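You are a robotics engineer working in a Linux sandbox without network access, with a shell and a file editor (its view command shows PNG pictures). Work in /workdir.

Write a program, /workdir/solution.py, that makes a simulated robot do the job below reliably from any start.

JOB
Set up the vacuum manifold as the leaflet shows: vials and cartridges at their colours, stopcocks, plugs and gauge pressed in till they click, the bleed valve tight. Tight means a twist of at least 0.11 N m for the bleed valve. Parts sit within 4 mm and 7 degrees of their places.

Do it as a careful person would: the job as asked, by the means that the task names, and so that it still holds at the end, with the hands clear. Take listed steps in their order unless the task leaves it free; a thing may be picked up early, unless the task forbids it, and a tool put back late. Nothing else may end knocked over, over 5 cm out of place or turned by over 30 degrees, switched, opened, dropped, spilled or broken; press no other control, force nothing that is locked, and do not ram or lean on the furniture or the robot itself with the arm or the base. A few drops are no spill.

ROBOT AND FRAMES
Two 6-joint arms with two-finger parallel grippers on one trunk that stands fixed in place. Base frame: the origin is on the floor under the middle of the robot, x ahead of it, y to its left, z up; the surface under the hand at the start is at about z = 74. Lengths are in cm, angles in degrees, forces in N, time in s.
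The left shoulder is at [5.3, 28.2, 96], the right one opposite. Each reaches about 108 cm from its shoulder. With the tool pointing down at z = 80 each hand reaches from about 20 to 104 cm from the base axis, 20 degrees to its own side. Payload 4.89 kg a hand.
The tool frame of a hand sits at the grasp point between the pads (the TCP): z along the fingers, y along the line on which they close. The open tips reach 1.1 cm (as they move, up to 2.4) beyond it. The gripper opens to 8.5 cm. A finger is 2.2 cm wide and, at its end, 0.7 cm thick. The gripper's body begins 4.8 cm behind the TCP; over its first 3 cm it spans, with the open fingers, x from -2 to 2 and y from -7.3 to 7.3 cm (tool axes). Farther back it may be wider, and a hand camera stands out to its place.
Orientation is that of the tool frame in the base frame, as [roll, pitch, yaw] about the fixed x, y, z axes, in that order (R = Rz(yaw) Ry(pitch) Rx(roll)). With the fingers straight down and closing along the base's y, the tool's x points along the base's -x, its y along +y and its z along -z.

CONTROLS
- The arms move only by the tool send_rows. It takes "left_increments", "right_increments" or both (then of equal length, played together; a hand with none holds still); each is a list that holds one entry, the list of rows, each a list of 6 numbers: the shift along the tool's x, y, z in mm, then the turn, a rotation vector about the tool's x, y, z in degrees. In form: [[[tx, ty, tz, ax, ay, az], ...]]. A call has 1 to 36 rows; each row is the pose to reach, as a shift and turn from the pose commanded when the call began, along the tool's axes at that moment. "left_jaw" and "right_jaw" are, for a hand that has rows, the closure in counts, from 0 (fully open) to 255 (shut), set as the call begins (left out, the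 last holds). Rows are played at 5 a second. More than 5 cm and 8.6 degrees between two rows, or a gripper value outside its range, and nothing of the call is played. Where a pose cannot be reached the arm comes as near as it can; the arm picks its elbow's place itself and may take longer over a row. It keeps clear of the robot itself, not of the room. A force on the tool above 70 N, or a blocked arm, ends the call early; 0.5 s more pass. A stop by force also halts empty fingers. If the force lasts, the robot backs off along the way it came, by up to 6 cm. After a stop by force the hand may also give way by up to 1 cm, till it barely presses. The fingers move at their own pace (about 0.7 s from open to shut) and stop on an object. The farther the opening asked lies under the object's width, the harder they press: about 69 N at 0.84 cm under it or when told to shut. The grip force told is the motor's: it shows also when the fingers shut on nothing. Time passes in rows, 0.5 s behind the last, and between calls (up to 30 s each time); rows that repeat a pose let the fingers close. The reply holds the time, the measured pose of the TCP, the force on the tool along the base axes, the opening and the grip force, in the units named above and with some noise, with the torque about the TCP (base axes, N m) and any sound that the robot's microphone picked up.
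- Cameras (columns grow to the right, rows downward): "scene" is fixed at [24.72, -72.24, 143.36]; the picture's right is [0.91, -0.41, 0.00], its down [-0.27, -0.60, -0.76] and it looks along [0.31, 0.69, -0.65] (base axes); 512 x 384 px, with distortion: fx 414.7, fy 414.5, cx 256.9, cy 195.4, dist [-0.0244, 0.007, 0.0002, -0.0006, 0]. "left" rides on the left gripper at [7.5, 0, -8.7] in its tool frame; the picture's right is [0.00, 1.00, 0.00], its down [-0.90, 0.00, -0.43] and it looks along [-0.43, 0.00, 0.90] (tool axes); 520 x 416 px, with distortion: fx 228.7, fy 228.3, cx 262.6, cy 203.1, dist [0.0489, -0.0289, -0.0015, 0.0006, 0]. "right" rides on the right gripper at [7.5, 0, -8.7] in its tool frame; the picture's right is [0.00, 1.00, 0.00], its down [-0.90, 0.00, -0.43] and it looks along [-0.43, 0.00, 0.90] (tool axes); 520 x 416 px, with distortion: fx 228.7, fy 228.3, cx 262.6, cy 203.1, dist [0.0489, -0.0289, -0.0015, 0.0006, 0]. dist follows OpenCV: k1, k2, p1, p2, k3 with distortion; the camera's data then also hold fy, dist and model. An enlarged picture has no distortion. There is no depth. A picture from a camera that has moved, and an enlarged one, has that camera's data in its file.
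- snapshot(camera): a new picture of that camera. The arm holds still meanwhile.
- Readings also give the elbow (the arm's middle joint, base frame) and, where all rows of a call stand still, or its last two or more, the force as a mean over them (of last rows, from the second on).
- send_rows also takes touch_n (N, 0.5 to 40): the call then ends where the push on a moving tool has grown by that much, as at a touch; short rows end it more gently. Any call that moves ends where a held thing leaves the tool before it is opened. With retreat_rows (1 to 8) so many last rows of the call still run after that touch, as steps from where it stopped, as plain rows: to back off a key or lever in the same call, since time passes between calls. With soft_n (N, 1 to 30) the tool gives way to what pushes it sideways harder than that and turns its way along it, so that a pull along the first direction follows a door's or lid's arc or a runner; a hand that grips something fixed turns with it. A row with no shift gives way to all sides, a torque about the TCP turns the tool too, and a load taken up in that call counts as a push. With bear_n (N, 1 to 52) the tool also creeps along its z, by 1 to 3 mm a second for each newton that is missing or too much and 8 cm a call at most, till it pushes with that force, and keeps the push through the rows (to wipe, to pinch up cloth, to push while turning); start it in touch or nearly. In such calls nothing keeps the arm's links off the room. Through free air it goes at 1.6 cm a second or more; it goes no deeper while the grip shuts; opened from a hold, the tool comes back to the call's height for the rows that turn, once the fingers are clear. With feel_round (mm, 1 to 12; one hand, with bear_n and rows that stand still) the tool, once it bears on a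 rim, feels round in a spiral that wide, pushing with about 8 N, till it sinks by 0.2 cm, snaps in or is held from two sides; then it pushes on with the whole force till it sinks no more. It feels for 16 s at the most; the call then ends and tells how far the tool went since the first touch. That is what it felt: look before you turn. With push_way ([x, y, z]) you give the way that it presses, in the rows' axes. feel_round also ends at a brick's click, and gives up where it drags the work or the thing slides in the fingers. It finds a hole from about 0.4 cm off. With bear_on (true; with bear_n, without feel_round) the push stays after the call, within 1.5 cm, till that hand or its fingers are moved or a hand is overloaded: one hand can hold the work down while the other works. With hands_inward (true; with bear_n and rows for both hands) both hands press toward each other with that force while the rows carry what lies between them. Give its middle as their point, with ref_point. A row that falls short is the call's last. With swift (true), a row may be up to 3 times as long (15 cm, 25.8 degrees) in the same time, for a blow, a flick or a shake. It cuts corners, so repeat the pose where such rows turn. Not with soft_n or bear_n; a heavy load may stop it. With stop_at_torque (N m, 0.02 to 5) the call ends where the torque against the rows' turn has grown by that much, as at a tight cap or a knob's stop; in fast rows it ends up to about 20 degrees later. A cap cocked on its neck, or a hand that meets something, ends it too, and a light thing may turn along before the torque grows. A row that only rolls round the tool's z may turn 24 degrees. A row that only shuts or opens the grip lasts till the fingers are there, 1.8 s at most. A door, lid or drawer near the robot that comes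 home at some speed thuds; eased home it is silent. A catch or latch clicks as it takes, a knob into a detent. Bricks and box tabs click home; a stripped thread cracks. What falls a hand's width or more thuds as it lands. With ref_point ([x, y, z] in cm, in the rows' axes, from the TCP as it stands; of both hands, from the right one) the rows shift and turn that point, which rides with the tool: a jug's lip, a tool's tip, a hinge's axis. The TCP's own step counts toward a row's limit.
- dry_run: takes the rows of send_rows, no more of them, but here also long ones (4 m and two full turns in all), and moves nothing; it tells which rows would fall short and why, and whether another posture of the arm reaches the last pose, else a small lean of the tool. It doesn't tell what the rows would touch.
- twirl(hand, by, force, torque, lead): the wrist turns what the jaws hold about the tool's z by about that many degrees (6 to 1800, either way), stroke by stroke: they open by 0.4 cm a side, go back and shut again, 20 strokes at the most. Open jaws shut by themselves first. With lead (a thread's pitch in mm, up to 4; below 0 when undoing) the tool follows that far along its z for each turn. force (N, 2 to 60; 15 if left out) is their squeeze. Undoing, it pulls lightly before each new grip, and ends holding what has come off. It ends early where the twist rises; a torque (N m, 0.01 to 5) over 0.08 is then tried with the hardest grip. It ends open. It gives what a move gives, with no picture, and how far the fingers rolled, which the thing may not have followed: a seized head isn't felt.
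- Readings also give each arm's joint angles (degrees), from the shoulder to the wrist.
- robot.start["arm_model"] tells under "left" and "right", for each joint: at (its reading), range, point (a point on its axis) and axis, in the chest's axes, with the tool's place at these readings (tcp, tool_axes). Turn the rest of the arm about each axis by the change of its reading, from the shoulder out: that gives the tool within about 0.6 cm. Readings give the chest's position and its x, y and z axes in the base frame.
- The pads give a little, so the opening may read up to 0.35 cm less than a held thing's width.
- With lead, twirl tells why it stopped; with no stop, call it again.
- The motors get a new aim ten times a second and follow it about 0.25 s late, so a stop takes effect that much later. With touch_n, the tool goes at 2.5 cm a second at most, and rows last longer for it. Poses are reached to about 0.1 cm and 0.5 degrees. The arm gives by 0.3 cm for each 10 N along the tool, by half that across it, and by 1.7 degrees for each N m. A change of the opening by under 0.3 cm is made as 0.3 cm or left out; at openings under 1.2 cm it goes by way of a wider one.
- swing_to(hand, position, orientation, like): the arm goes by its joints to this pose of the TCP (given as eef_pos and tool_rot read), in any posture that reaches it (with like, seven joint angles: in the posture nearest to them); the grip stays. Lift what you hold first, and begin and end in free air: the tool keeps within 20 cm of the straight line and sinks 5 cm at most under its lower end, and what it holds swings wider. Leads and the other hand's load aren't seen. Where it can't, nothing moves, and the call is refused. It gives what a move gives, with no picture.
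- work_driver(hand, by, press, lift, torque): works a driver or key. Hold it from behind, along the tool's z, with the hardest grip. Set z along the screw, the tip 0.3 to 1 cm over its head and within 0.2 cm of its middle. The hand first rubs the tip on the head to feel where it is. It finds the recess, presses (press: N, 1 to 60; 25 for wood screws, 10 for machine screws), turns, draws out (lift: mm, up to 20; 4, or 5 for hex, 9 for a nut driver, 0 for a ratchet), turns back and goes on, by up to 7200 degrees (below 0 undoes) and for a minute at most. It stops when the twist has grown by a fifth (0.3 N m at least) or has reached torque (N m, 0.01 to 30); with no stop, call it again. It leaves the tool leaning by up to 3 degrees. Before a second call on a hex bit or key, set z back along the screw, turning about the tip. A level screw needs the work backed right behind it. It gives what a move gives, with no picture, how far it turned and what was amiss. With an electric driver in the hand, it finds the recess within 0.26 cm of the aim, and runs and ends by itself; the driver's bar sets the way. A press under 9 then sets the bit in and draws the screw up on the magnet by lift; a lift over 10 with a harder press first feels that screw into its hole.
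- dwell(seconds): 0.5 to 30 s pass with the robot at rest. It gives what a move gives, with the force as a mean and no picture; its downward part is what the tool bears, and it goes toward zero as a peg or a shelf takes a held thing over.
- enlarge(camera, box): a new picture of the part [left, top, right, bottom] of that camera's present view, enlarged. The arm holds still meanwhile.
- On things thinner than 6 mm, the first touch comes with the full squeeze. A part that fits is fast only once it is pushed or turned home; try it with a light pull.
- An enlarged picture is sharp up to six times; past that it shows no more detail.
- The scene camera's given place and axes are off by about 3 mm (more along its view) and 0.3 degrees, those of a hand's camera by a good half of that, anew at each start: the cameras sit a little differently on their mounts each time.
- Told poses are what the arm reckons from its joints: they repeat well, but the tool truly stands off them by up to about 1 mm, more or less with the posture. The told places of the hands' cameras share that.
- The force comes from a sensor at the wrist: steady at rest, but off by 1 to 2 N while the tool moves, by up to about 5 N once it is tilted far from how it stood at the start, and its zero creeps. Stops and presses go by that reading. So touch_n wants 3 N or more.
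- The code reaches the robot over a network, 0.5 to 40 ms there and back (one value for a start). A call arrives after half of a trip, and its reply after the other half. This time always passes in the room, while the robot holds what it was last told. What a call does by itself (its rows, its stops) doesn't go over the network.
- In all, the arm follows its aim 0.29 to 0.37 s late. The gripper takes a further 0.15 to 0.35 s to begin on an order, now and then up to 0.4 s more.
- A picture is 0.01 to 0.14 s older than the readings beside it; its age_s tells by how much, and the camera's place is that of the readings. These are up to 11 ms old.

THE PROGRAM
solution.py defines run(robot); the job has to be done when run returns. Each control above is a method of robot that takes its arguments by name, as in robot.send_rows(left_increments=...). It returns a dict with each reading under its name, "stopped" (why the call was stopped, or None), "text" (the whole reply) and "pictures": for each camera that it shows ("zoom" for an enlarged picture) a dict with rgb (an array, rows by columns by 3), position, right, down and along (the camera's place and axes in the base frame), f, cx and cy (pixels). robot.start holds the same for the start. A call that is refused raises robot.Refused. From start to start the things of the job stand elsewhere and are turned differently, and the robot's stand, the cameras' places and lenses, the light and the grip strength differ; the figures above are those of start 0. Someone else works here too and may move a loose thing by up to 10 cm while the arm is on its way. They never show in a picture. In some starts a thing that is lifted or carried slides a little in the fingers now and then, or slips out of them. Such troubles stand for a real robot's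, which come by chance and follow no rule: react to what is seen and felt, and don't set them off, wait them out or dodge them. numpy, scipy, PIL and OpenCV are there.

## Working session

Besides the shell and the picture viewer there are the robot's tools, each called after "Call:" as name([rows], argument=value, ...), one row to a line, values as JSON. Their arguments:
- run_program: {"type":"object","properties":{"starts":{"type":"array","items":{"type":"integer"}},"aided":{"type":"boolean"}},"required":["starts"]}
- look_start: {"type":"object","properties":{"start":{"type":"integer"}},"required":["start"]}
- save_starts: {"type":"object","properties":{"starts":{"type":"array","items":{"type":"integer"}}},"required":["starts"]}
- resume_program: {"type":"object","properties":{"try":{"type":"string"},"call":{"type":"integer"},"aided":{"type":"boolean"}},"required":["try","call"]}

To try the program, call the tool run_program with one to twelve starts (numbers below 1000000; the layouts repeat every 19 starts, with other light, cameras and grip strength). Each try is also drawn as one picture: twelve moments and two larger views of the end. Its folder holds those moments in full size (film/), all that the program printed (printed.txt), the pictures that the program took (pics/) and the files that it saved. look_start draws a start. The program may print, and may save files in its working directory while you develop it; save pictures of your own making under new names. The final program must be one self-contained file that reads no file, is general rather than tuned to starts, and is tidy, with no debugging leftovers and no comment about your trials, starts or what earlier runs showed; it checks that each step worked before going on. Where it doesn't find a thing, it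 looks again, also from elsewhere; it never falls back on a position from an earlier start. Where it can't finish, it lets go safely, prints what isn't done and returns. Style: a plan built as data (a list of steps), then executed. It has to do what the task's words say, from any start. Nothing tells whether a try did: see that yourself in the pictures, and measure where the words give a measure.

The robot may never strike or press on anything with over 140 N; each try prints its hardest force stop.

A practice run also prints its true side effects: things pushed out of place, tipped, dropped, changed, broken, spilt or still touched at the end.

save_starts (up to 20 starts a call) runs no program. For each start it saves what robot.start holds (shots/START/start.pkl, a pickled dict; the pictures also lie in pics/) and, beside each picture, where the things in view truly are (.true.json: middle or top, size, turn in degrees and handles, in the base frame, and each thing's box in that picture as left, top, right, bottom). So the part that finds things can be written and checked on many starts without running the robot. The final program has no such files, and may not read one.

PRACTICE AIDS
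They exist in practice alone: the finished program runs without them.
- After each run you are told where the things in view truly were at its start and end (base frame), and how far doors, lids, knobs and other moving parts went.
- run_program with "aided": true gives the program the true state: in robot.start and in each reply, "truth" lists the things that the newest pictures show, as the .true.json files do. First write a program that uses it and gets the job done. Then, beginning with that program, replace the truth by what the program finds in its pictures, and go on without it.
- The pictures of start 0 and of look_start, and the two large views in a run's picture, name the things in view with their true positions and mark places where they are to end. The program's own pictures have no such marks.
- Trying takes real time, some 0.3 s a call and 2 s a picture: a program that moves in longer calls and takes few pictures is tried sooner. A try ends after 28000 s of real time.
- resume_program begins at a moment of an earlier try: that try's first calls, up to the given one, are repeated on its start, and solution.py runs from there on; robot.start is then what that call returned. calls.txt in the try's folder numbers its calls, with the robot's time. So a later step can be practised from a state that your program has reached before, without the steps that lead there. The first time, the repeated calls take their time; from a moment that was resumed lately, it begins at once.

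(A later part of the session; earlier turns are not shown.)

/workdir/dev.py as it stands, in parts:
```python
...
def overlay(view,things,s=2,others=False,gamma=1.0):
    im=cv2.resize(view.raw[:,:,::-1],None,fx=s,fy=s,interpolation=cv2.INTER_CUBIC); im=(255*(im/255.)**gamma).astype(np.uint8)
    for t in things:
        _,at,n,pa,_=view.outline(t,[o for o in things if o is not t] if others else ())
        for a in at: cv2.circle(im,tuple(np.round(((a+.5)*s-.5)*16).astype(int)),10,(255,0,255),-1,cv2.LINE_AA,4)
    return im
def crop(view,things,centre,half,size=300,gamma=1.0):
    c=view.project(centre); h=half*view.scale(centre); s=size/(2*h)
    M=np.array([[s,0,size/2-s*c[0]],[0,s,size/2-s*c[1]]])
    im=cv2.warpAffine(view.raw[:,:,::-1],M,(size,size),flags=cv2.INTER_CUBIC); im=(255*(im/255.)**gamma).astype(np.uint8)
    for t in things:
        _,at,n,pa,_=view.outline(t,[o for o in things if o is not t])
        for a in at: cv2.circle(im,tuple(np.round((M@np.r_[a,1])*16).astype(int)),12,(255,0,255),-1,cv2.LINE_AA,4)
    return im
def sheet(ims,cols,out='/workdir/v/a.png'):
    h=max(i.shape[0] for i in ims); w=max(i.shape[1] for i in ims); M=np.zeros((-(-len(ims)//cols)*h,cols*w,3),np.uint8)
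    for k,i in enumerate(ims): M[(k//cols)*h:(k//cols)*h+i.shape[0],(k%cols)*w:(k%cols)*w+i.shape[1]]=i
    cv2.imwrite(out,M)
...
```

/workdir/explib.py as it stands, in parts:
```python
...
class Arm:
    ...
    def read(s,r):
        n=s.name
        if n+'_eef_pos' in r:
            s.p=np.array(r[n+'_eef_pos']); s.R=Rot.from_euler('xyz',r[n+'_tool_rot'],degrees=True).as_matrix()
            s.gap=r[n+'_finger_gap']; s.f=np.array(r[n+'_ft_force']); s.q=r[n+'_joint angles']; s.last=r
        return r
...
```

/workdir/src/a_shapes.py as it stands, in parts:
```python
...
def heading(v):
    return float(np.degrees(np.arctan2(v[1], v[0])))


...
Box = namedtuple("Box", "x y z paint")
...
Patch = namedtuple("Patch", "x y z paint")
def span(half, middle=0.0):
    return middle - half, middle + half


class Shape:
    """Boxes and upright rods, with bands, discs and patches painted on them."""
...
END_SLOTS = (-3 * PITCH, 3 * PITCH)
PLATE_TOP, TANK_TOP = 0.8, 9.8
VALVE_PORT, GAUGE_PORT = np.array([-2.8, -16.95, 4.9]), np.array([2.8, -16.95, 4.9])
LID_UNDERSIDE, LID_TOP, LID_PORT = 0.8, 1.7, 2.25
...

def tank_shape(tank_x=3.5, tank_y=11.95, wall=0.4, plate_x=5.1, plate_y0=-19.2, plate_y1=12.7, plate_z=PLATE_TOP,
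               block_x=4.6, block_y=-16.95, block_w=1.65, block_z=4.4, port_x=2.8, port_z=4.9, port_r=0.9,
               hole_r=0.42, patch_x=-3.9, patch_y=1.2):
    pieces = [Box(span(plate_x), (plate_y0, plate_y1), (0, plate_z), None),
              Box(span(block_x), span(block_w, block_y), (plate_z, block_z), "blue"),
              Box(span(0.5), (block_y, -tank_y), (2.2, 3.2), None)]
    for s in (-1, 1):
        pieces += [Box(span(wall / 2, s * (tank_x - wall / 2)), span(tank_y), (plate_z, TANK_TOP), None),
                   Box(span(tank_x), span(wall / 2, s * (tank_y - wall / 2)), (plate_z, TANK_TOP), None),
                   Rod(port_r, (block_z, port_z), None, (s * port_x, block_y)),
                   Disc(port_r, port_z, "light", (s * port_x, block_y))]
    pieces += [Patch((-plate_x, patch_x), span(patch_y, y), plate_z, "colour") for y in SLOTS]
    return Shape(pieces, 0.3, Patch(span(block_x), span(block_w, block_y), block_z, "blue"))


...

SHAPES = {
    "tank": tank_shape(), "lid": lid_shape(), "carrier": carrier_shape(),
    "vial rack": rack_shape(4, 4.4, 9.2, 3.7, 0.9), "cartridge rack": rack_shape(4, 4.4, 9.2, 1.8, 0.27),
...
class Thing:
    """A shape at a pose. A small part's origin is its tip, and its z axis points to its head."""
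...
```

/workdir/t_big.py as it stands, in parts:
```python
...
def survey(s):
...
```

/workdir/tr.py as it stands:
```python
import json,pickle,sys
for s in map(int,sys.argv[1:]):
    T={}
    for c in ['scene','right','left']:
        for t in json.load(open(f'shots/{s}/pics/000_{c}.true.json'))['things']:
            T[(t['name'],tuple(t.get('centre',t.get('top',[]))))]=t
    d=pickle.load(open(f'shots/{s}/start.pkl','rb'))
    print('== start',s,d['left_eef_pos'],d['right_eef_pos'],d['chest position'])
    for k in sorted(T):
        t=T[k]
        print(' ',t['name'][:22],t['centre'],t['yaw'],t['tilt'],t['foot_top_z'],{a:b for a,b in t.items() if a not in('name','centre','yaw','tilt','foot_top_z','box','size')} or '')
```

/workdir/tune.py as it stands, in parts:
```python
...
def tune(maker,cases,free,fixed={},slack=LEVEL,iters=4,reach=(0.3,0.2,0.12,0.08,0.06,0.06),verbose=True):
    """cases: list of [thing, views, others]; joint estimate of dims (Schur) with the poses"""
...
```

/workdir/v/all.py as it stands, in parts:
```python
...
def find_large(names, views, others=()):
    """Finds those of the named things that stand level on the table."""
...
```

```bash
cd /workdir && cat dev.py t_fing.py t_cal.py t_big.py tune.py explib.py exp.py
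```

```text
import glob, json, sys, time, os
_src=''.join(open(f).read() for f in sorted(glob.glob('/workdir/src/[a-z]_*.py')))
exec(compile(_src,'/workdir/v/all.py','exec')); open('/workdir/v/all.py','w').write(_src)
from dv import load
np.set_printoptions(precision=2,suppress=True,linewidth=200)
def told(d): return Pose(np.c_[d['right'],d['down'],d['along']],d['position'])
def ortho_R(P):
    u,_,v=np.linalg.svd(P.R); return Pose(u@v,P.p)
def overlay(view,things,s=2,others=False,gamma=1.0):
    im=cv2.resize(view.raw[:,:,::-1],None,fx=s,fy=s,interpolation=cv2.INTER_CUBIC); im=(255*(im/255.)**gamma).astype(np.uint8)
    for t in things:
        _,at,n,pa,_=view.outline(t,[o for o in things if o is not t] if others else ())
        for a in at: cv2.circle(im,tuple(np.round(((a+.5)*s-.5)*16).astype(int)),10,(255,0,255),-1,cv2.LINE_AA,4)
    return im
def crop(view,things,centre,half,size=300,gamma=1.0):
    c=view.project(centre); h=half*view.scale(centre); s=size/(2*h)
    M=np.array([[s,0,size/2-s*c[0]],[0,s,size/2-s*c[1]]])
    im=cv2.warpAffine(view.raw[:,:,::-1],M,(size,size),flags=cv2.INTER_CUBIC); im=(255*(im/255.)**gamma).astype(np.uint8)
    for t in things:
        _,at,n,pa,_=view.outline(t,[o for o in things if o is not t])
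        for a in at: cv2.circle(im,tuple(np.round((M@np.r_[a,1])*16).astype(int)),12,(255,0,255),-1,cv2.LINE_AA,4)
    return im
def sheet(ims,cols,out='/workdir/v/a.png'):
    h=max(i.shape[0] for i in ims); w=max(i.shape[1] for i in ims); M=np.zeros((-(-len(ims)//cols)*h,cols*w,3),np.uint8)
    for k,i in enumerate(ims): M[(k//cols)*h:(k//cols)*h+i.shape[0],(k%cols)*w:(k%cols)*w+i.shape[1]]=i
    cv2.imwrite(out,M)
def truth(s):
    T={}
    for c in ['scene','right','left']:
        for t in json.load(open(f'/workdir/shots/{s}/pics/000_{c}.true.json'))['things']: T[(t['name'],tuple(t['centre']))]=t
    return list(T.values())
from dev import *
import pickle
def finger_shape(y=4.27,tip=1.1,rubber=0.13,thick=0.7,length=3.75,x=1.1):
    sh=Shape([Box((0,0.01),(0,0.01),(50,50.01),None)]); rows=[]
    def line(a,b,out,paint):
        a,b=np.array(a,float),np.array(b,float); n=12
        for t in (np.arange(n)+.5)/n: rows.append(np.r_[a+(b-a)*t,unit(b-a),unit([7.5,0,-8.7]-a),out,PAINTS.index(paint),np.linalg.norm(b-a)/n,1])
    for s in (-1,1):
        line([x,s*(y+rubber),tip-0.4],[x,s*(y+rubber),tip-length+0.1],[0,-s,0],'light')
        line([x,s*(y+thick),tip-2.0],[x,s*(y+thick),tip-length+0.1],[0,s,0],'light')
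        line([x,s*(y+rubber+0.05),tip-length],[x,s*(y+thick-0.05),tip-length],[0,0,-1],'light')
        line([-x+.4,s*y,tip],[x-.4,s*y,tip],[0,0,1],'dark')
        line([-x,s*y,tip-0.4],[-x,s*y,tip-3.0],[-1,0,0],'dark')
    sh.edges=np.array(rows); sh.middle=np.zeros(3); return sh
def views_for(s,hand):
    f=sorted(glob.glob(f'sv/{s}/*zoom.png')); f=f[:14] if hand=='right' else f[14:]
    st=pickle.load(open(f'shots/{s}/start.pkl','rb'))
    return [load(x) for x in f],st
A=np.radians(25.53); NOM=Pose(np.array([[0,1,0],[-np.cos(A),0,-np.sin(A)],[-np.sin(A),0,np.cos(A)]]).T,[7.5,0,-8.7])
def calib(D,**kw):
    V=[View(d,NOM) for d in D[1:3]]; t=Thing('f',Pose(),finger_shape(**kw))
    sh=grid((0.6,0.06),(0.6,0.06),(0.6,0.06))
    sc=np.zeros(len(sh))
    for v in V:
        pts,at,n,pa,L=v.outline(t); mv=v.project(pts[:,None]+sh)
        sc+=L@v.contrast(mv-n[:,None]*4,mv+n[:,None]*4,pa)
    t=t.at(Pose(None,sh[sc.argmax()]))
    t=fit(t,V,slack=(1,1,1,.2,.2,.3),reaches=(.08,.06,.04,.04))
    return t,V
if __name__=='__main__':
    R=[];ims=[];res=[]
    for s in range(19):
        for hand in ('right','left'):
            D,st=views_for(s,hand); t,V=calib(D)
            R.append(np.r_[t.pose.p*10,Rotation.from_matrix(t.pose.R).as_rotvec(degrees=True),t.match])
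            e=[]
            for v in V:
                pts,at,n,pa,L=v.outline(t); o,stg=v.find_edges(at,n,pa,6); 
                if len(o)==60: e.append(np.median((o/v.scale(np.zeros(3))*10).reshape(5,12),1))
            res+=e
            if s in(0,9) and hand=='left': ims+=[overlay(v,[t],1,gamma=.6) for v in V]
    R=np.array(R); print(R[:8]); print(R.mean(0),R.std(0),R[:,-1].min()); print(len(res),np.mean(res,0),np.std(res,0)); sheet(ims[:3],3)
from t_fing import *
from tune import tune
FK=dict(thick=0.62,rubber=0.135,length=3.76)
def mounts(s,hand,off=(0,0,0)):
    D,st=views_for(s,hand); t,_=calib(D,**FK)
    tool=Pose(Rotation.from_euler('xyz',st[hand+'_tool_rot'],degrees=True).as_matrix(),st[hand+'_eef_pos'])
    tm=tool.inverse()@ortho_R(told(st['pictures'][hand]))
    true=(t.pose.inverse()@NOM).moved(off)
    return D,tm.inverse()@true,tm,true
def getviews(s,hand):
    D,fix,tm,true=mounts(s,hand)
    m=np.median(np.vstack([d['rgb'][::8,::8].reshape(-1,3) for d in D[3:11]]),0); bal=m.mean()/m
    return [View(d,ortho_R(told(d))@fix,bal) for d in D],tm,true
if __name__=='__main__':
    cases=[];out=[]
    for s in range(19):
        L=[t for t in truth(s) if t['name']=='manifold lid'][0]
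        for hand in ('right','left'):
            V,tm,true=getviews(s,hand); p0=Pose(turn(Z,L['yaw']+90),[*L['centre'][:2],74])
            cases.append([Thing('lid',p0),V[11:14],(),p0]); out.append((tm.p,true.p))
    par=tune(lid_shape,cases,['x','y','z1','port_z','port_r','knob_r','knob_z'],slack=(1,1,.05,.1,.1,20),iters=5)
    E=[]
    for c,(a,b) in zip(cases,out):
        ts=[fit(c[0],[v],slack=(1,1,1,.01,.01,20),reaches=(.2,.1,.06)) for v in c[1]]
        e=np.array([t.pose.p-c[3].p for t in ts])*10; E.append(np.r_[e.mean(0),(e-e.mean(0)).ravel(),(a-NOM.p)*10,(b-NOM.p)*10])
    E=np.array(E); np.set_printoptions(precision=1); print(E[:6]); print(E[0::2].mean(0));print(E[1::2].mean(0));print(E.std(0))
from t_cal import *
import pickle
def survey(s):
    f=f'v/sv{s}.pkl'
    if not os.path.exists(f):
        out={}
        for hand in ('right','left'):
            V,_,_=getviews(s,hand); out[hand]=[(dict(rgb=v.raw,f=v.f,cx=v.centre[0],cy=v.centre[1]),v.camera.R,v.camera.p,v.balance) for v in [V[0]]+V[3:11]]
        pickle.dump(out,open(f,'wb'))
    o=pickle.load(open(f,'rb'))
    return [[View(d,Pose(R,p),b) for d,R,p,b in o[h]] for h in ('right','left')]
if __name__=='__main__':
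  res={}
  for s in range(19):
    t0=time.time(); R,L=survey(s)
    T=find_large(['tank','lid','carrier'],R+L); T+=find_large(['stopcock rack','plug rack','gauge rack'],R,T); T+=find_large(['vial rack','cartridge rack'],L,T)
    c=[t for t in T if t.name=='tank']; c=c[0].pose.p*[1,1,0] if c else 0
    print(s,'%.0fs'%(time.time()-t0),' '.join('%s(%.0f,%.0f,%.1f|%.0f m%.2f)'%(t.name[:4],*(t.pose.p-(c if t.name!='tank' else 0)-[0,0,74]),heading(t.pose.R[:,0]),t.match) for t in sorted(T,key=lambda t:t.name)))
    res[s]=[(t.name,t.pose.R,t.pose.p) for t in T]
  pickle.dump(res,open('v/big.pkl','wb'))
from dev import *
import inspect
def tune(maker,cases,free,fixed={},slack=LEVEL,iters=4,reach=(0.3,0.2,0.12,0.08,0.06,0.06),verbose=True):
    """cases: list of [thing, views, others]; joint estimate of dims (Schur) with the poses"""
    par={k:v.default for k,v in inspect.signature(maker).parameters.items() if v.default is not inspect._empty}; par.update(fixed)
    for it in range(iters):
        rc=reach[min(it,len(reach)-1)]
        H=np.zeros((len(free),len(free))); g=np.zeros(len(free)); ms=[]
        for c in cases:
            mk=(lambda **k: maker(c[0].name.split()[0],**k)) if maker.__name__ in('cartridge_shape','vial_shape') else maker
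            sh=mk(**par); t=Thing(c[0].name,c[0].pose,sh); t=fit(t,c[1],c[2],slack,reaches=(rc,rc),prior=c[3] if len(c)>3 else None); c[0]=t; ms.append(t.match)
            shs=[mk(**{**par,k:par[k]+0.002}) for k in free]
            Js=[];rs=[];ws=[]
            for v in c[1]:
                pts,at,n,pa,L=v.outline(t,c[2])
                if len(pts)<4: continue
                o,st=v.find_edges(at,n,pa,max(rc*v.scale(t.middle),1.5)); loc=v.camera.local(pts)
                ac=np.c_[n,-(n*loc[:,:2]).sum(1)/loc[:,2]]@v.camera.R.T
                J=[ac,np.cross(pts-t.middle,ac)]; ok=np.ones(len(pts),bool)
                for s2 in shs:
                    P2=t.pose(s2.outline(t.pose.local(v.eye))[:,:3]); dd=np.linalg.norm(pts[:,None]-P2,axis=2); j=dd.argmin(1); ok&=dd.min(1)<0.02
                    J.append(((P2[j]-pts)*ac).sum(1)[:,None]/0.002)
                r=o*loc[:,2]/v.f; Js.append(np.hstack(J)[ok]); rs.append(r[ok]); ws.append((st*L/(0.02**2+(0.6*loc[:,2]/v.f)**2)/(1+(r/(rc*.6))**2)**2)[ok])
            if not Js: continue
            J=np.vstack(Js); r=np.hstack(rs); w=np.hstack(ws); A=(J.T*w)@J; b=(J.T*w)@r
            A[:6,:6]+=np.diag(1/np.r_[slack[:3],np.radians(slack[3:])]**2)
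            if len(c)>3: b[:3]-=(t.middle-c[3](sh.middle))/np.array(slack[:3])**2
            K=np.linalg.solve(A[:6,:6],np.c_[A[:6,6:],b[:6]]); H+=A[6:,6:]-A[6:,:6]@K[:,:-1]; g+=b[6:]-A[6:,:6]@K[:,-1]
        d=np.linalg.solve(H+np.eye(len(free))/0.3**2,g)
        for k,x in zip(free,d): par[k]+=x*1.2
    sd=np.sqrt(np.diag(np.linalg.inv(H+np.eye(len(free))/0.3**2)))
    print(maker.__name__,' '.join(f'{k}={par[k]:.3f}({s:.3f})' for k,s in zip(free,sd)),'match %.2f min %.2f'%(np.mean(ms),np.min(ms)))
    return par
import numpy as np, cv2, json
from scipy.spatial.transform import Rotation as Rot
CAM_P=np.array([7.5,0,-8.7]); CAM_A=np.radians(25.46)
def unit(v): v=np.asarray(v,float); return v/np.linalg.norm(v)
def Rz(a): return Rot.from_euler('z',a,degrees=True).as_matrix()
def Ry(a): return Rot.from_euler('y',a,degrees=True).as_matrix()
DOWN=np.diag([-1.,1,-1])
def toolR(yaw=0,tilt=0):
    "tilt>0: fingers point away from the camera side (camera underneath); tilt<0 camera on top"
    return Rz(yaw)@Ry(-tilt)@DOWN
class Arm:
    def __init__(s,robot,name):
        s.robot=robot; s.name=name; s.read(robot.start)
    def read(s,r):
        n=s.name
        if n+'_eef_pos' in r:
            s.p=np.array(r[n+'_eef_pos']); s.R=Rot.from_euler('xyz',r[n+'_tool_rot'],degrees=True).as_matrix()
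            s.gap=r[n+'_finger_gap']; s.f=np.array(r[n+'_ft_force']); s.q=r[n+'_joint angles']; s.last=r
        return r
    def rows(s,way,step=4.0,turn=8.0):
        out=[]; p0,R0=s.p,s.R
        for p,R in way:
            p=np.asarray(p,float); R=R0 if R is None else R
            rv=Rot.from_matrix(R0.T@R).as_rotvec()
            n=max(1,int(np.ceil(max(np.linalg.norm(p-p0)/step,np.degrees(np.linalg.norm(rv))/turn))))
            for i in range(1,n+1):
                pi=p0+(p-p0)*i/n; Ri=R0@Rot.from_rotvec(rv*i/n).as_matrix()
                out.append((pi,Ri))
            p0,R0=p,R
        return out
    def send(s,poses,jaw=None,**kw):
        r=None
        while poses:
            part,poses=poses[:36],poses[36:]
            rows=[[float(x) for x in np.r_[10*s.R.T@(p-s.p),Rot.from_matrix(s.R.T@R).as_rotvec(degrees=True)]] for p,R in part]
            a={s.name+'_increments':[rows]}
            if jaw is not None: a[s.name+'_jaw']=int(jaw)
            r=s.read(s.robot.send_rows(**a,**kw))
            if r['stopped']: print('STOP',r['stopped']); break
        return r
    def go(s,p,R=None,jaw=None,step=4.0,hold=1,**kw):
        ps=s.rows([(p,R)],step)
        return s.send(ps+[ps[-1]]*hold,jaw,**kw)
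    def jaw(s,c,n=1):
        return s.send([(s.p,s.R)]*n,c)
    def look(s,target,dist,yaw=0,view=25.46,jaw=None):
        "view: angle of the optical axis from the vertical"
        R=toolR(yaw,view-25.46); ax=R@np.array([-np.sin(CAM_A),0,np.cos(CAM_A)])
        p=np.asarray(target,float)-ax*dist-R@CAM_P
        r=s.go(p,R,jaw); 
        if np.linalg.norm(s.p-p)>0.3: print('short',s.p,p)
        return r
    def snap(s): return s.robot.snapshot(camera=s.name)
    def zoom(s,k,u=262,v=203):
        w,h=260/k,208/k
        return s.robot.enlarge(camera=s.name,box=[int(u-w),int(v-h),int(u+w),int(v+h)])
def run(robot):
    T=[t for t in robot.start['truth'] if t['name']=='manifold lid']
    for name,s in (('right',-1),('left',1)):
        A=Arm(robot,name)
        for i,(x,y) in enumerate([(68,46),(68,26),(68,6),(54,6),(54,26),(54,46),(40,46),(40,26),(40,6)]):
            A.go([x+7.5,s*y,103.5],toolR(0))
            robot.enlarge(camera=name,box=[132,30,392,238])
            if i==0:
                robot.enlarge(camera=name,box=[100,220,230,324]); robot.enlarge(camera=name,box=[295,220,425,324])
        if T:
            c=np.array(T[0]['centre'])*[1,1,0]+[0,0,75.5]
            for yaw,view in ((0,25),(80,25),(-80,25)):
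                Rt=toolR(yaw,view-25.46); ax=Rt@np.array([-np.sin(CAM_A),0,np.cos(CAM_A)])
                A.go(c-Rt@np.array([0,0,14])+Rt@np.array([-3,0,0]),Rt)
                robot.enlarge(camera=name,box=[132,60,392,268])
        A.go([50,s*45,105],toolR(0))
```

View /workdir/start0/pics/000_scene.png

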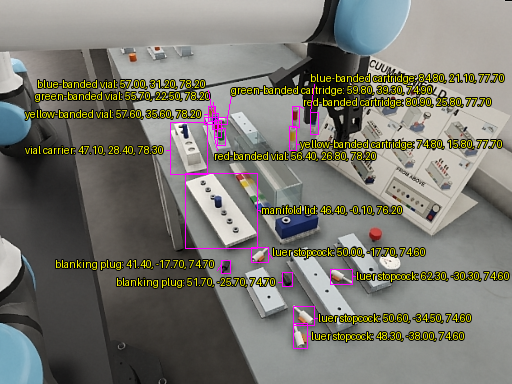

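```bash
cd /workdir && python3 tr.py 0 && ls runs runs/003 runs/003/pics runs/004/pics | head -120; cat ortho.py dv.py mont.py
```

```text
== start 0 [59.89, 25.87, 106.69] [58.01, -23.99, 107.7] [-0.02, -0.01, 95.99]
  blanking plug [41.4, -17.7, 74.7] -129.0 90 [74.0, 75.4] 
  blanking plug [51.7, -25.7, 74.7] 87.0 90 [74.0, 75.4] 
  blue-banded cartridge [84.8, 21.1, 77.7] -39.0 0 [74.0, 81.3] 
  blue-banded vial [57.0, 31.2, 78.2] -98.0 0 [74.5, 81.9] 
  green-banded cartridge [59.8, 39.3, 74.9] 66.0 88 [73.5, 76.2] 
  green-banded vial [55.7, 22.5, 78.2] -98.0 0 [74.5, 81.9] 
  luer stopcock [48.3, -38.0, 74.6] -12.0 90 [73.7, 75.5] 
  luer stopcock [50.0, -17.7, 74.6] -66.0 90 [73.7, 75.5] 
  luer stopcock [50.6, -34.5, 74.6] 19.0 90 [73.7, 75.5] 
  luer stopcock [62.3, -30.3, 74.6] -152.0 90 [73.7, 75.5] 
  manifold lid [46.4, -0.1, 76.2] -86.0 0 [74.0, 78.3] 
  red-banded cartridge [80.9, 25.8, 77.7] -78.0 0 [74.0, 81.3] 
  red-banded vial [56.4, 26.8, 78.2] -98.0 0 [74.5, 81.9] 
  vial carrier [47.1, 28.4, 78.3] -94.0 0 [74.0, 82.6] 
  yellow-banded cartridg [74.8, 15.8, 77.7] -132.0 0 [74.0, 81.3] 
  yellow-banded vial [57.6, 35.6, 78.2] -98.0 0 [74.5, 81.9] 
runs:
002_start3
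003_start0
004_start0
005_start0
006_start0
006_start1
006_start2
006_start3
006_start4
006_start5
006_start6
006_start7
006_start8
006_start9
007_start10
007_start11
007_start12
007_start13
007_start14
007_start15
007_start16
007_start17
007_start18
from dv import *
import glob,sys
def views(s):
    f=sorted(glob.glob(f'sv/{s}/*zoom.png'))
    return [load(f[i]) for i in [0,3,4,5,6,7,8,9,10,14,17,18,19,20,21,22,23,24]]
def ortho(V,x0,x1,y0,y1,k,z=75):
    X,Y=np.meshgrid(np.arange(x1,x0,-1/k),np.arange(y1,y0,-1/k),indexing='ij')
    P=np.c_[X.ravel(),Y.ravel(),np.full(X.size,z)]
    out=np.zeros(X.shape+(3,),np.uint8); best=np.full(X.shape,1e9)
    for d in V:
        q=proj(d,P).astype(np.float32).reshape(X.shape+(2,))
        ok=(q[...,0]>1)&(q[...,0]<518)&(q[...,1]>1)&(q[...,1]<400)
        dist=np.hypot(X-d['position'][0],Y-d['position'][1]); ok&=dist<best
        im=cv2.remap(d['rgb'],q[...,0],q[...,1],cv2.INTER_LINEAR)
        out[ok]=im[ok]; best[ok]=dist[ok]
    return out[:,:,::-1].copy()
if __name__=='__main__':
    ims=[]
    for s in range(19):
        import json
        T=json.load(open(f'shots/{s}/pics/000_right.true.json'))['things']+json.load(open(f'shots/{s}/pics/000_scene.true.json'))['things']
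        c=[t for t in T if t['name']=='manifold lid'][0]['centre']
        im=ortho(views(s),c[0]-12,c[0]+36,c[1]-50,c[1]-10,9.5); cv2.putText(im,str(s),(5,25),0,0.9,(0,255,255),2); ims.append(im[:456,:380])
    ims.append(ims[0]*0)
    for n,part in (('a',ims[:10]),('b',ims[10:])):
        cv2.imwrite(f'v/{n}.png',np.vstack([np.hstack(part[:5]),np.hstack(part[5:])]))
import json, cv2, numpy as np
def load(f):
    f=f[:-4] if f.endswith('.png') else f
    d=json.load(open(f+'.json')); d={k:(np.array(v,float) if isinstance(v,list) else v) for k,v in d.items()}
    d['rgb']=cv2.imread(f+'.png')[:,:,::-1].copy(); return d
def proj(d,P):
    P=np.atleast_2d(P)-d['position']; z=P@d['along']; x=P@d['right']/z; y=P@d['down']/z
    if 'dist' in d:
        k1,k2,p1,p2,k3=d['dist']; r=x*x+y*y; g=1+k1*r+k2*r*r
        x,y=x*g+2*p1*x*y+p2*(r+2*x*x),y*g+p1*(r+2*y*y)+2*p2*x*y
    return np.c_[d['f']*x+d['cx'],d.get('fy',d['f'])*y+d['cy']]
def line(im,d,a,b,s,c=(0,255,255)):
    q=proj(d,np.linspace(a,b,12)); q=(q+.5)*s-.5
    cv2.polylines(im,[np.round(q*16).astype(np.int32)],False,c,1,cv2.LINE_AA,4)
def big(d,s): return cv2.resize(d['rgb'][:,:,::-1],None,fx=s,fy=s,interpolation=cv2.INTER_CUBIC)
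import sys, cv2, numpy as np
def mont(files, out, cols, scale=1.0):
    ims=[cv2.imread(f) for f in files]
    ims=[cv2.resize(i,None,fx=scale,fy=scale,interpolation=cv2.INTER_CUBIC if scale>1 else cv2.INTER_AREA) for i in ims]
    h=max(i.shape[0] for i in ims); w=max(i.shape[1] for i in ims)
    rows=(len(ims)+cols-1)//cols
    M=np.zeros((rows*h,cols*w,3),np.uint8)
    for k,i in enumerate(ims):
        M[(k//cols)*h:(k//cols)*h+i.shape[0],(k%cols)*w:(k%cols)*w+i.shape[1]]=i
    cv2.imwrite(out,M)
if __name__=='__main__':
    mont(sys.argv[4:],sys.argv[1],int(sys.argv[2]),float(sys.argv[3]))ls: cannot access 'runs/003': No such file or directory
ls: cannot access 'runs/003/pics': No such file or directory
ls: cannot access 'runs/004/pics': No such file or directory
```

```bash
cd /workdir && ls runs/003_start0/pics | grep png | tr '\n' ' '; echo; ls runs/004_start0/pics | grep png | tr '\n' ' '; python3 mont.py v/a.png 4 0.7 $(ls runs/003_start0/pics/*zoom.png | head -16)
```

```text
000_left.png 000_right.png 000_scene.png 002_right.png 005_right.png 006_zoom.png 010_right.png 011_zoom.png 015_right.png 016_zoom.png 020_right.png 021_zoom.png 024_right.png 025_zoom.png 029_right.png 030_zoom.png 034_right.png 035_zoom.png 038_right.png 039_zoom.png 043_right.png 044_zoom.png 048_right.png 049_zoom.png 
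000_left.png 000_right.png 000_scene.png 006_zoom.png 011_zoom.png 016_zoom.png 021_zoom.png 026_zoom.png 031_zoom.png 036_zoom.png 041_zoom.png 046_zoom.png 051_zoom.png 056_zoom.png 061_zoom.png 066_zoom.png 
```

View /workdir/v/a.png

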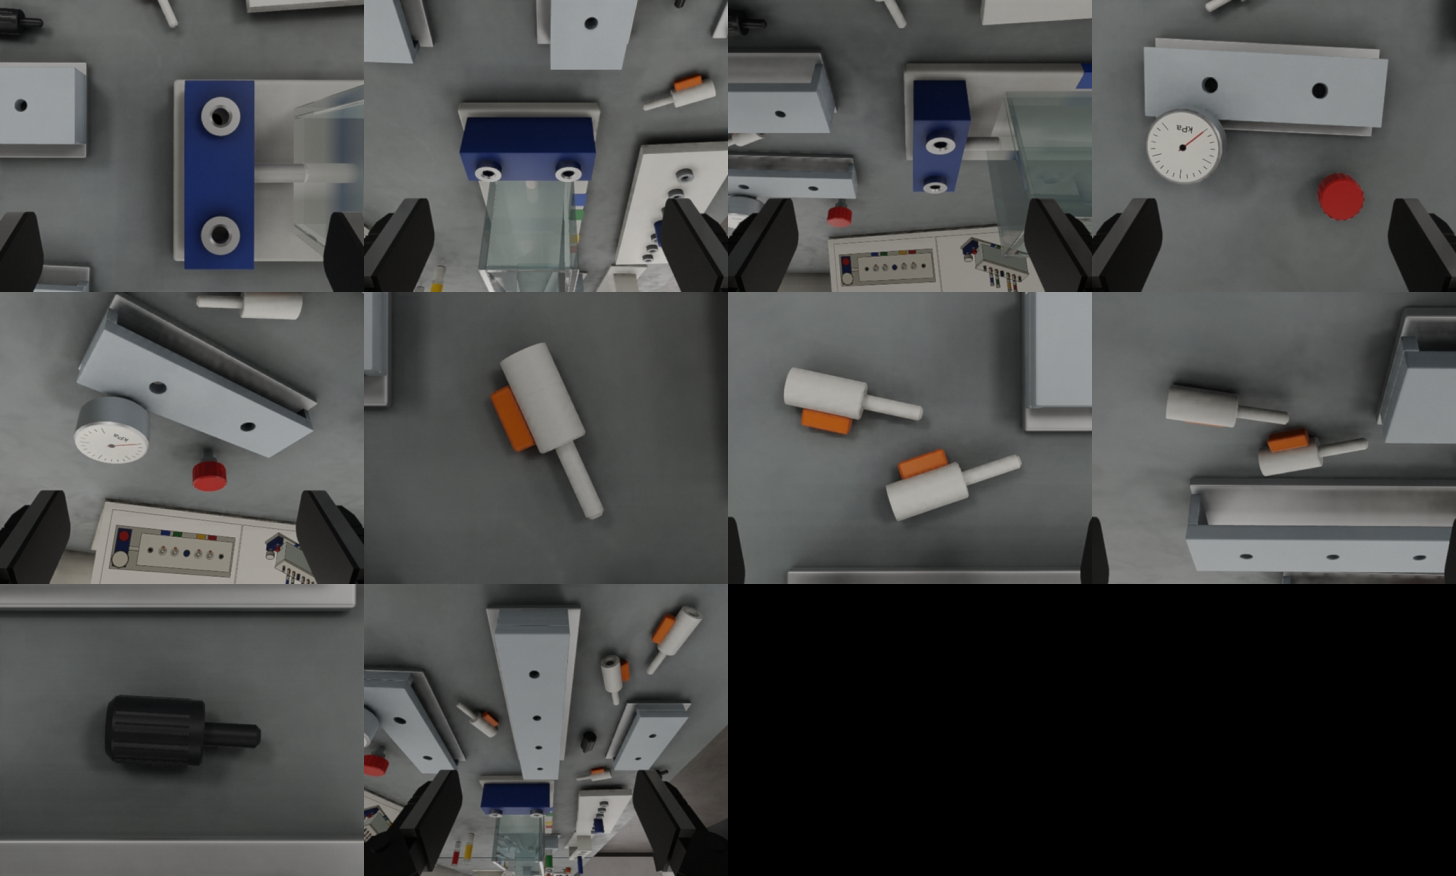

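```bash
cd /workdir && python3 mont.py v/a.png 5 0.6 $(ls runs/004_start0/pics/*zoom.png | head -15)
```

```text
(no output)
```

View /workdir/v/a.png

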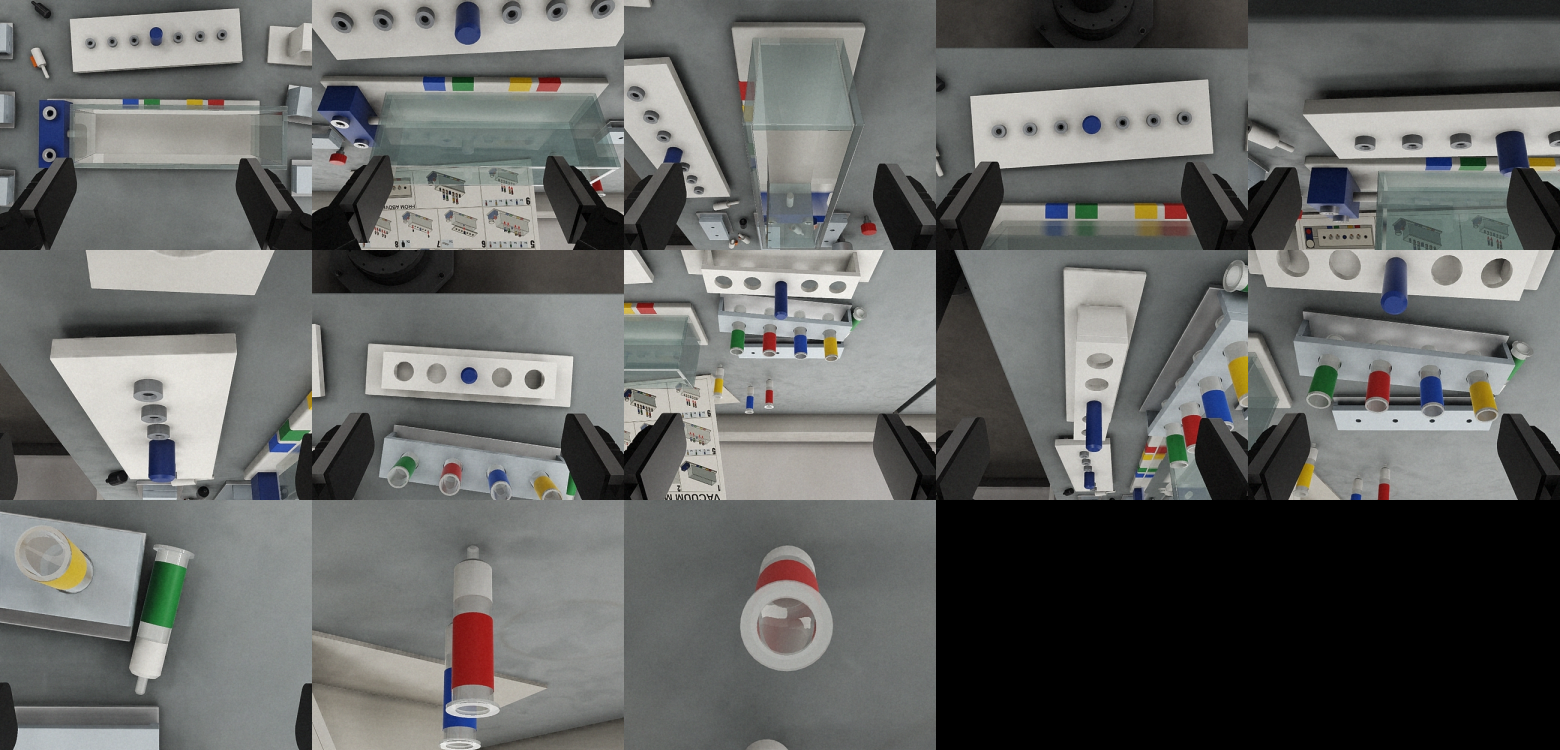

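```bash
cd /workdir && python3 - <<'E'
import re
s=open('src/a_shapes.py').read()
s=s.replace("""    pieces = [Box(span(plate_x), (plate_y0, plate_y1), (0, plate_z), None),
""","""    pieces = [Box(span(plate_x), (plate_y0, plate_y1), (0, plate_z), None), Patch(span(plate_x), (plate_y0, plate_y1), plate_z, "light"),
""")
open('src/a_shapes.py','w').write(s)
E
cat > t_tank.py <<'E'
from t_big import *
cases=[]
for s in range(19):
    R,L=survey(s)
    T=find_large(['tank','lid','carrier'],R+L)
    t=[t for t in T if t.name=='tank'][0]
    print(s,t.pose.p,round(heading(t.pose.R[:,0]),1),'%.2f'%t.match,end=' | ')
    for V in (R,L):
        V=[v for v in V if abs(v.eye[1]-t.pose.p[1])<30]
        cases.append([t,V,[o for o in T if o is not t]])
    if s>=9: break
print()
par=tune(tank_shape,cases,['plate_x','plate_y0','plate_y1','plate_z','block_x','block_y','block_w','block_z','port_x','port_z','port_r','patch_x','patch_y'],slack=(1,1,.05,.1,.1,20),iters=5)
ims=[overlay(v,[cases[0][0]],1) for v in cases[0][1]+cases[1][1]]
sheet(ims[:9],3)
E
python3 t_tank.py
```

```text
0 [60.36  2.75 73.94] -0.1 0.47 | 1 [70.25 -2.31 74.16] 0.0 0.53 | 2 [70.25  7.59 74.02] 0.6 0.50 | 3 [60.24  7.75 74.  ] 0.1 0.51 | 4 [65.23 -7.29 74.05] 0.2 0.59 | 5 [60.24  2.75 74.04] 0.1 0.50 | 6 [60.29 -7.32 73.97] 0.1 0.53 | 7 [65.34 -2.37 73.8 ] -0.2 0.47 | 8 [70.17  2.56 73.9 ] 0.0 0.58 | 9 [55.21 -2.28 74.08] 0.0 0.53 | 
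tank_shape plate_x=5.225(0.002) plate_y0=-19.073(0.008) plate_y1=13.021(0.008) plate_z=0.937(0.013) block_x=4.574(0.005) block_y=-16.715(0.005) block_w=1.687(0.004) block_z=4.371(0.019) port_x=2.802(0.004) port_z=4.989(0.016) port_r=0.920(0.003) patch_x=-3.815(0.004) patch_y=1.188(0.003) match 0.75 min 0.54
```

View /workdir/v/a.png

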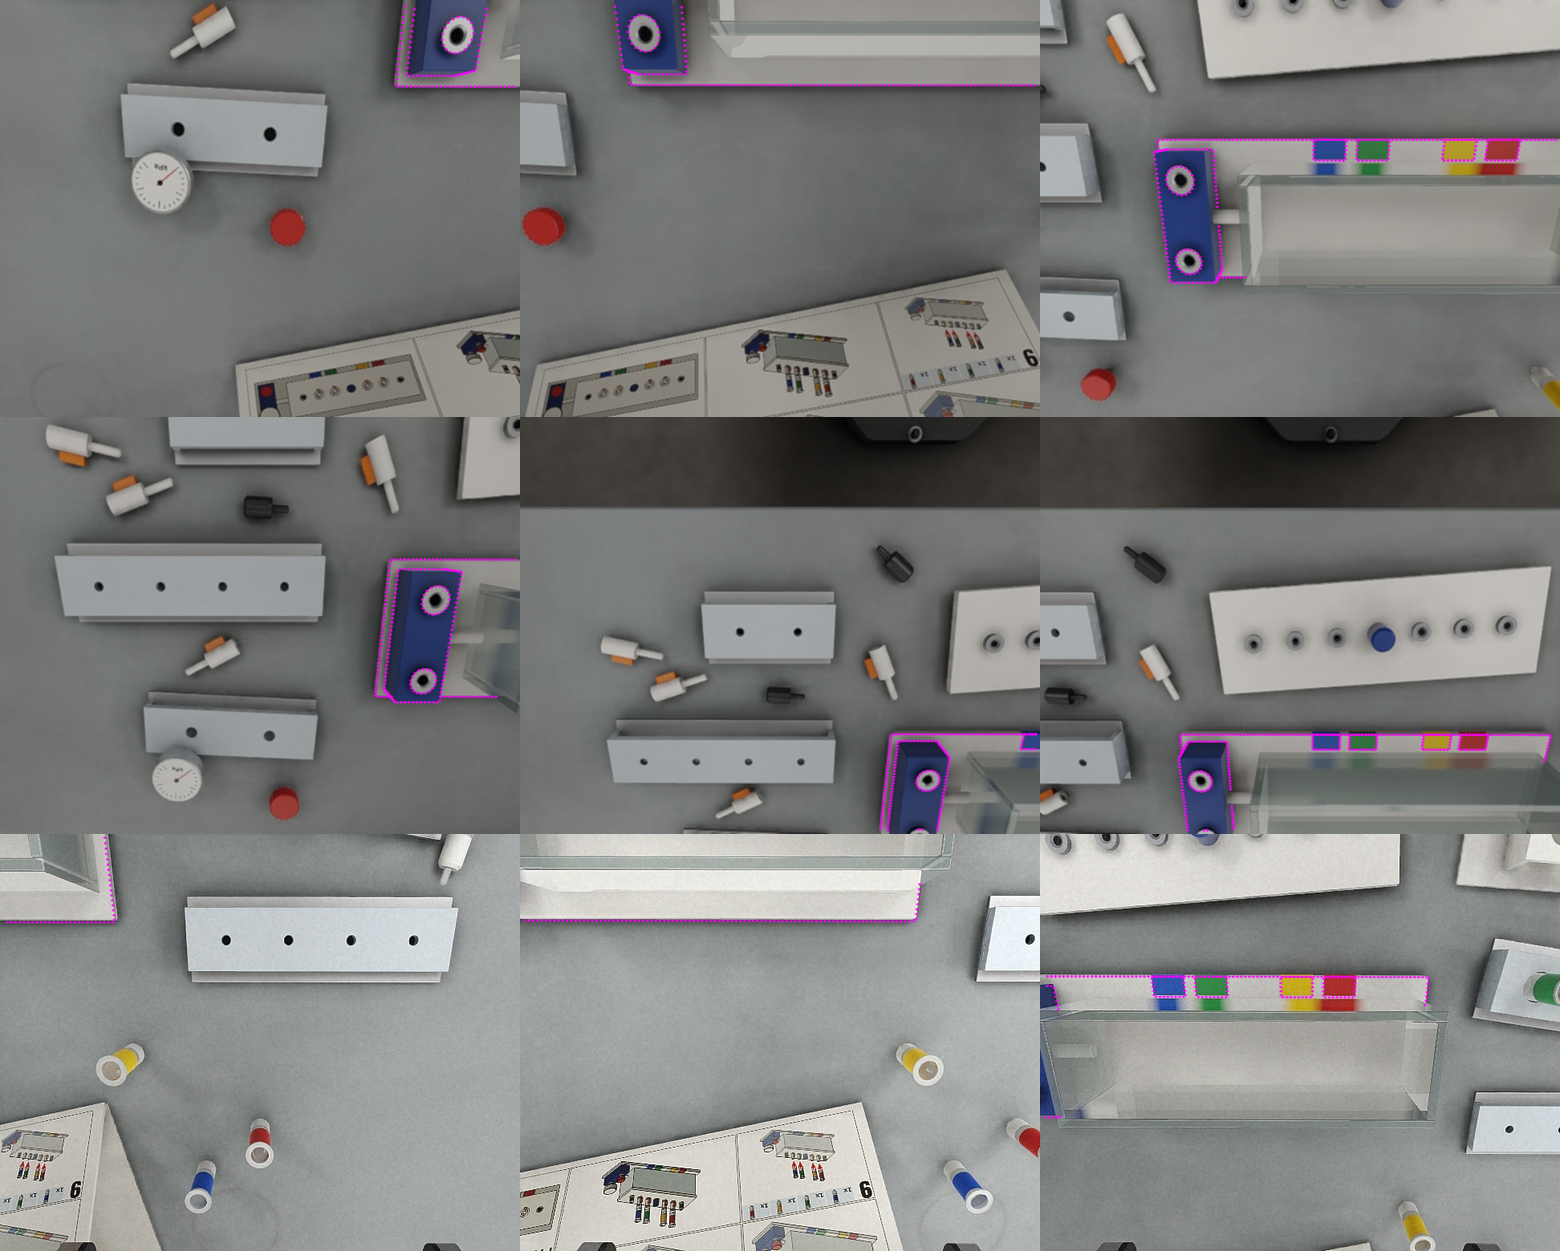

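```bash
cd /workdir && python3 - <<'E'
s=open('src/a_shapes.py').read()
s=s.replace("PLATE_TOP, TANK_TOP = 0.8, 9.8","PLATE_TOP, TANK_TOP = 0.95, 9.8")
s=s.replace("np.array([-2.8, -16.95, 4.9]), np.array([2.8, -16.95, 4.9])","np.array([-2.8, -16.7, 5.0]), np.array([2.8, -16.7, 5.0])")
s=s.replace("plate_x=5.1, plate_y0=-19.2, plate_y1=12.7","plate_x=5.22, plate_y0=-19.07, plate_y1=13.02")
s=s.replace("block_x=4.6, block_y=-16.95, block_w=1.65, block_z=4.4, port_x=2.8, port_z=4.9, port_r=0.9,","block_x=4.58, block_y=-16.7, block_w=1.69, block_z=4.4, port_x=2.8, port_z=5.0, port_r=0.92,")
s=s.replace("patch_x=-3.9","patch_x=-3.81")
s=s.replace('''SHAPES = {
    "tank"''','''def leaflet_shape(y=21.0, z=29.7):
    return Shape([Box((0, 0.3), span(y), (0, z), "light")], 1.0, Patch((0, 0.01), span(y), 0, "light"))


SHAPES = {
    "leaflet": leaflet_shape(), "tank"''')
open('src/a_shapes.py','w').write(s)
E
cat > t_rim.py <<'E'
from t_big import *
def rim_shape(x0=-3.5,x1=3.5,y0=-11.95,y1=11.95,z=9.8,a0=-3.1,a1=3.1,b0=-11.55,b1=11.55):
    return Shape([Box((0,.01),(0,.01),(0,.01),None),Patch((x0,x1),(y0,y1),z,'any'),Patch((a0,a1),(b0,b1),z,'any')],0.5)
cases=[];res={}
for s in range(19):
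    R,L=survey(s)
    T=find_large(['tank','lid','carrier'],R+L); T+=find_large(['stopcock rack','plug rack','gauge rack'],R,T); T+=find_large(['vial rack','cartridge rack'],L,T)
    res[s]=[(t.name,t.pose.R,t.pose.p) for t in T]
    t=[t for t in T if t.name=='tank'][0]
    print(s,t.pose.p,round(heading(t.pose.R[:,0]),1),len(T),'%.2f'%t.match,end=' | ')
    if s<8:
      for V in (R,L):
        V=[v for v in V if abs(v.eye[1]-t.pose.p[1])<30]
        t2=fit(t,V,slack=(1,1,.05,.1,.1,1))
        cases.append([Thing('rim',t2.pose,rim_shape()),V,[],t2.pose])
pickle.dump(res,open('v/big.pkl','wb'))
print()
par=tune(rim_shape,cases,['x0','x1','y0','y1','z','a0','a1','b0','b1'],slack=(.001,.001,.001,.001,.001,.001),iters=6,reach=(.2,.15,.12,.1,.08))
c=cases[1]; v=min(c[1],key=lambda v:np.linalg.norm(v.eye-c[0].pose.p-[0,0,30]))
v2=min(cases[0][1],key=lambda v:np.linalg.norm(v.eye-c[0].pose.p-[0,0,30]))
sheet([crop(w,[cc[0]],cc[0].pose([0,y,9.8]),5,450) for w,cc in ((v,c),(v2,cases[0])) for y in (-9,9)],4)
E
python3 t_rim.py
```

```text
0 [60.31  2.51 73.96] 0.1 8 0.78 | 1 [70.34 -2.56 74.02] -0.1 8 0.76 | 2 [70.27  7.45 73.88] 0.1 8 0.59 | 3 [60.34  7.53 73.92] -0.0 8 0.79 | 4 [65.27 -7.53 74.05] 0.1 8 0.86 | 5 [60.36  2.52 73.97] -0.1 8 0.81 | 6 [60.33 -7.54 73.97] -0.0 8 0.86 | 7 [65.23 -2.52 73.99] -0.1 8 0.68 | 8 [70.27  2.32 73.78] -0.0 8 0.73 | 9 [55.31 -2.55 73.98] -0.1 8 0.78 | 10 [55.28 -2.59 74.01] -0.0 8 0.81 | 11 [65.36 -2.46 74.03] -0.1 8 0.75 | 12 [70.19 -2.54 73.95] 0.1 8 0.68 | 13 [60.34  7.42 73.98] 0.1 8 0.79 | 14 [55.32  7.5  73.87] 0.2 7 0.70 | 15 [55.34 -7.58 73.94] -0.1 8 0.86 | 16 [55.32 -2.55 73.96] -0.1 8 0.76 | 17 [65.21  7.51 73.87] 0.5 8 0.61 | 18 [60.38 -7.5  73.97] 0.1 8 0.85 | 
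rim_shape x0=-3.596(0.002) x1=3.605(0.002) y0=-12.168(0.004) y1=11.915(0.010) z=9.946(0.004) a0=-3.013(0.002) a1=2.989(0.002) b0=-11.604(0.005) b1=11.609(0.005) match 0.59 min 0.48
```

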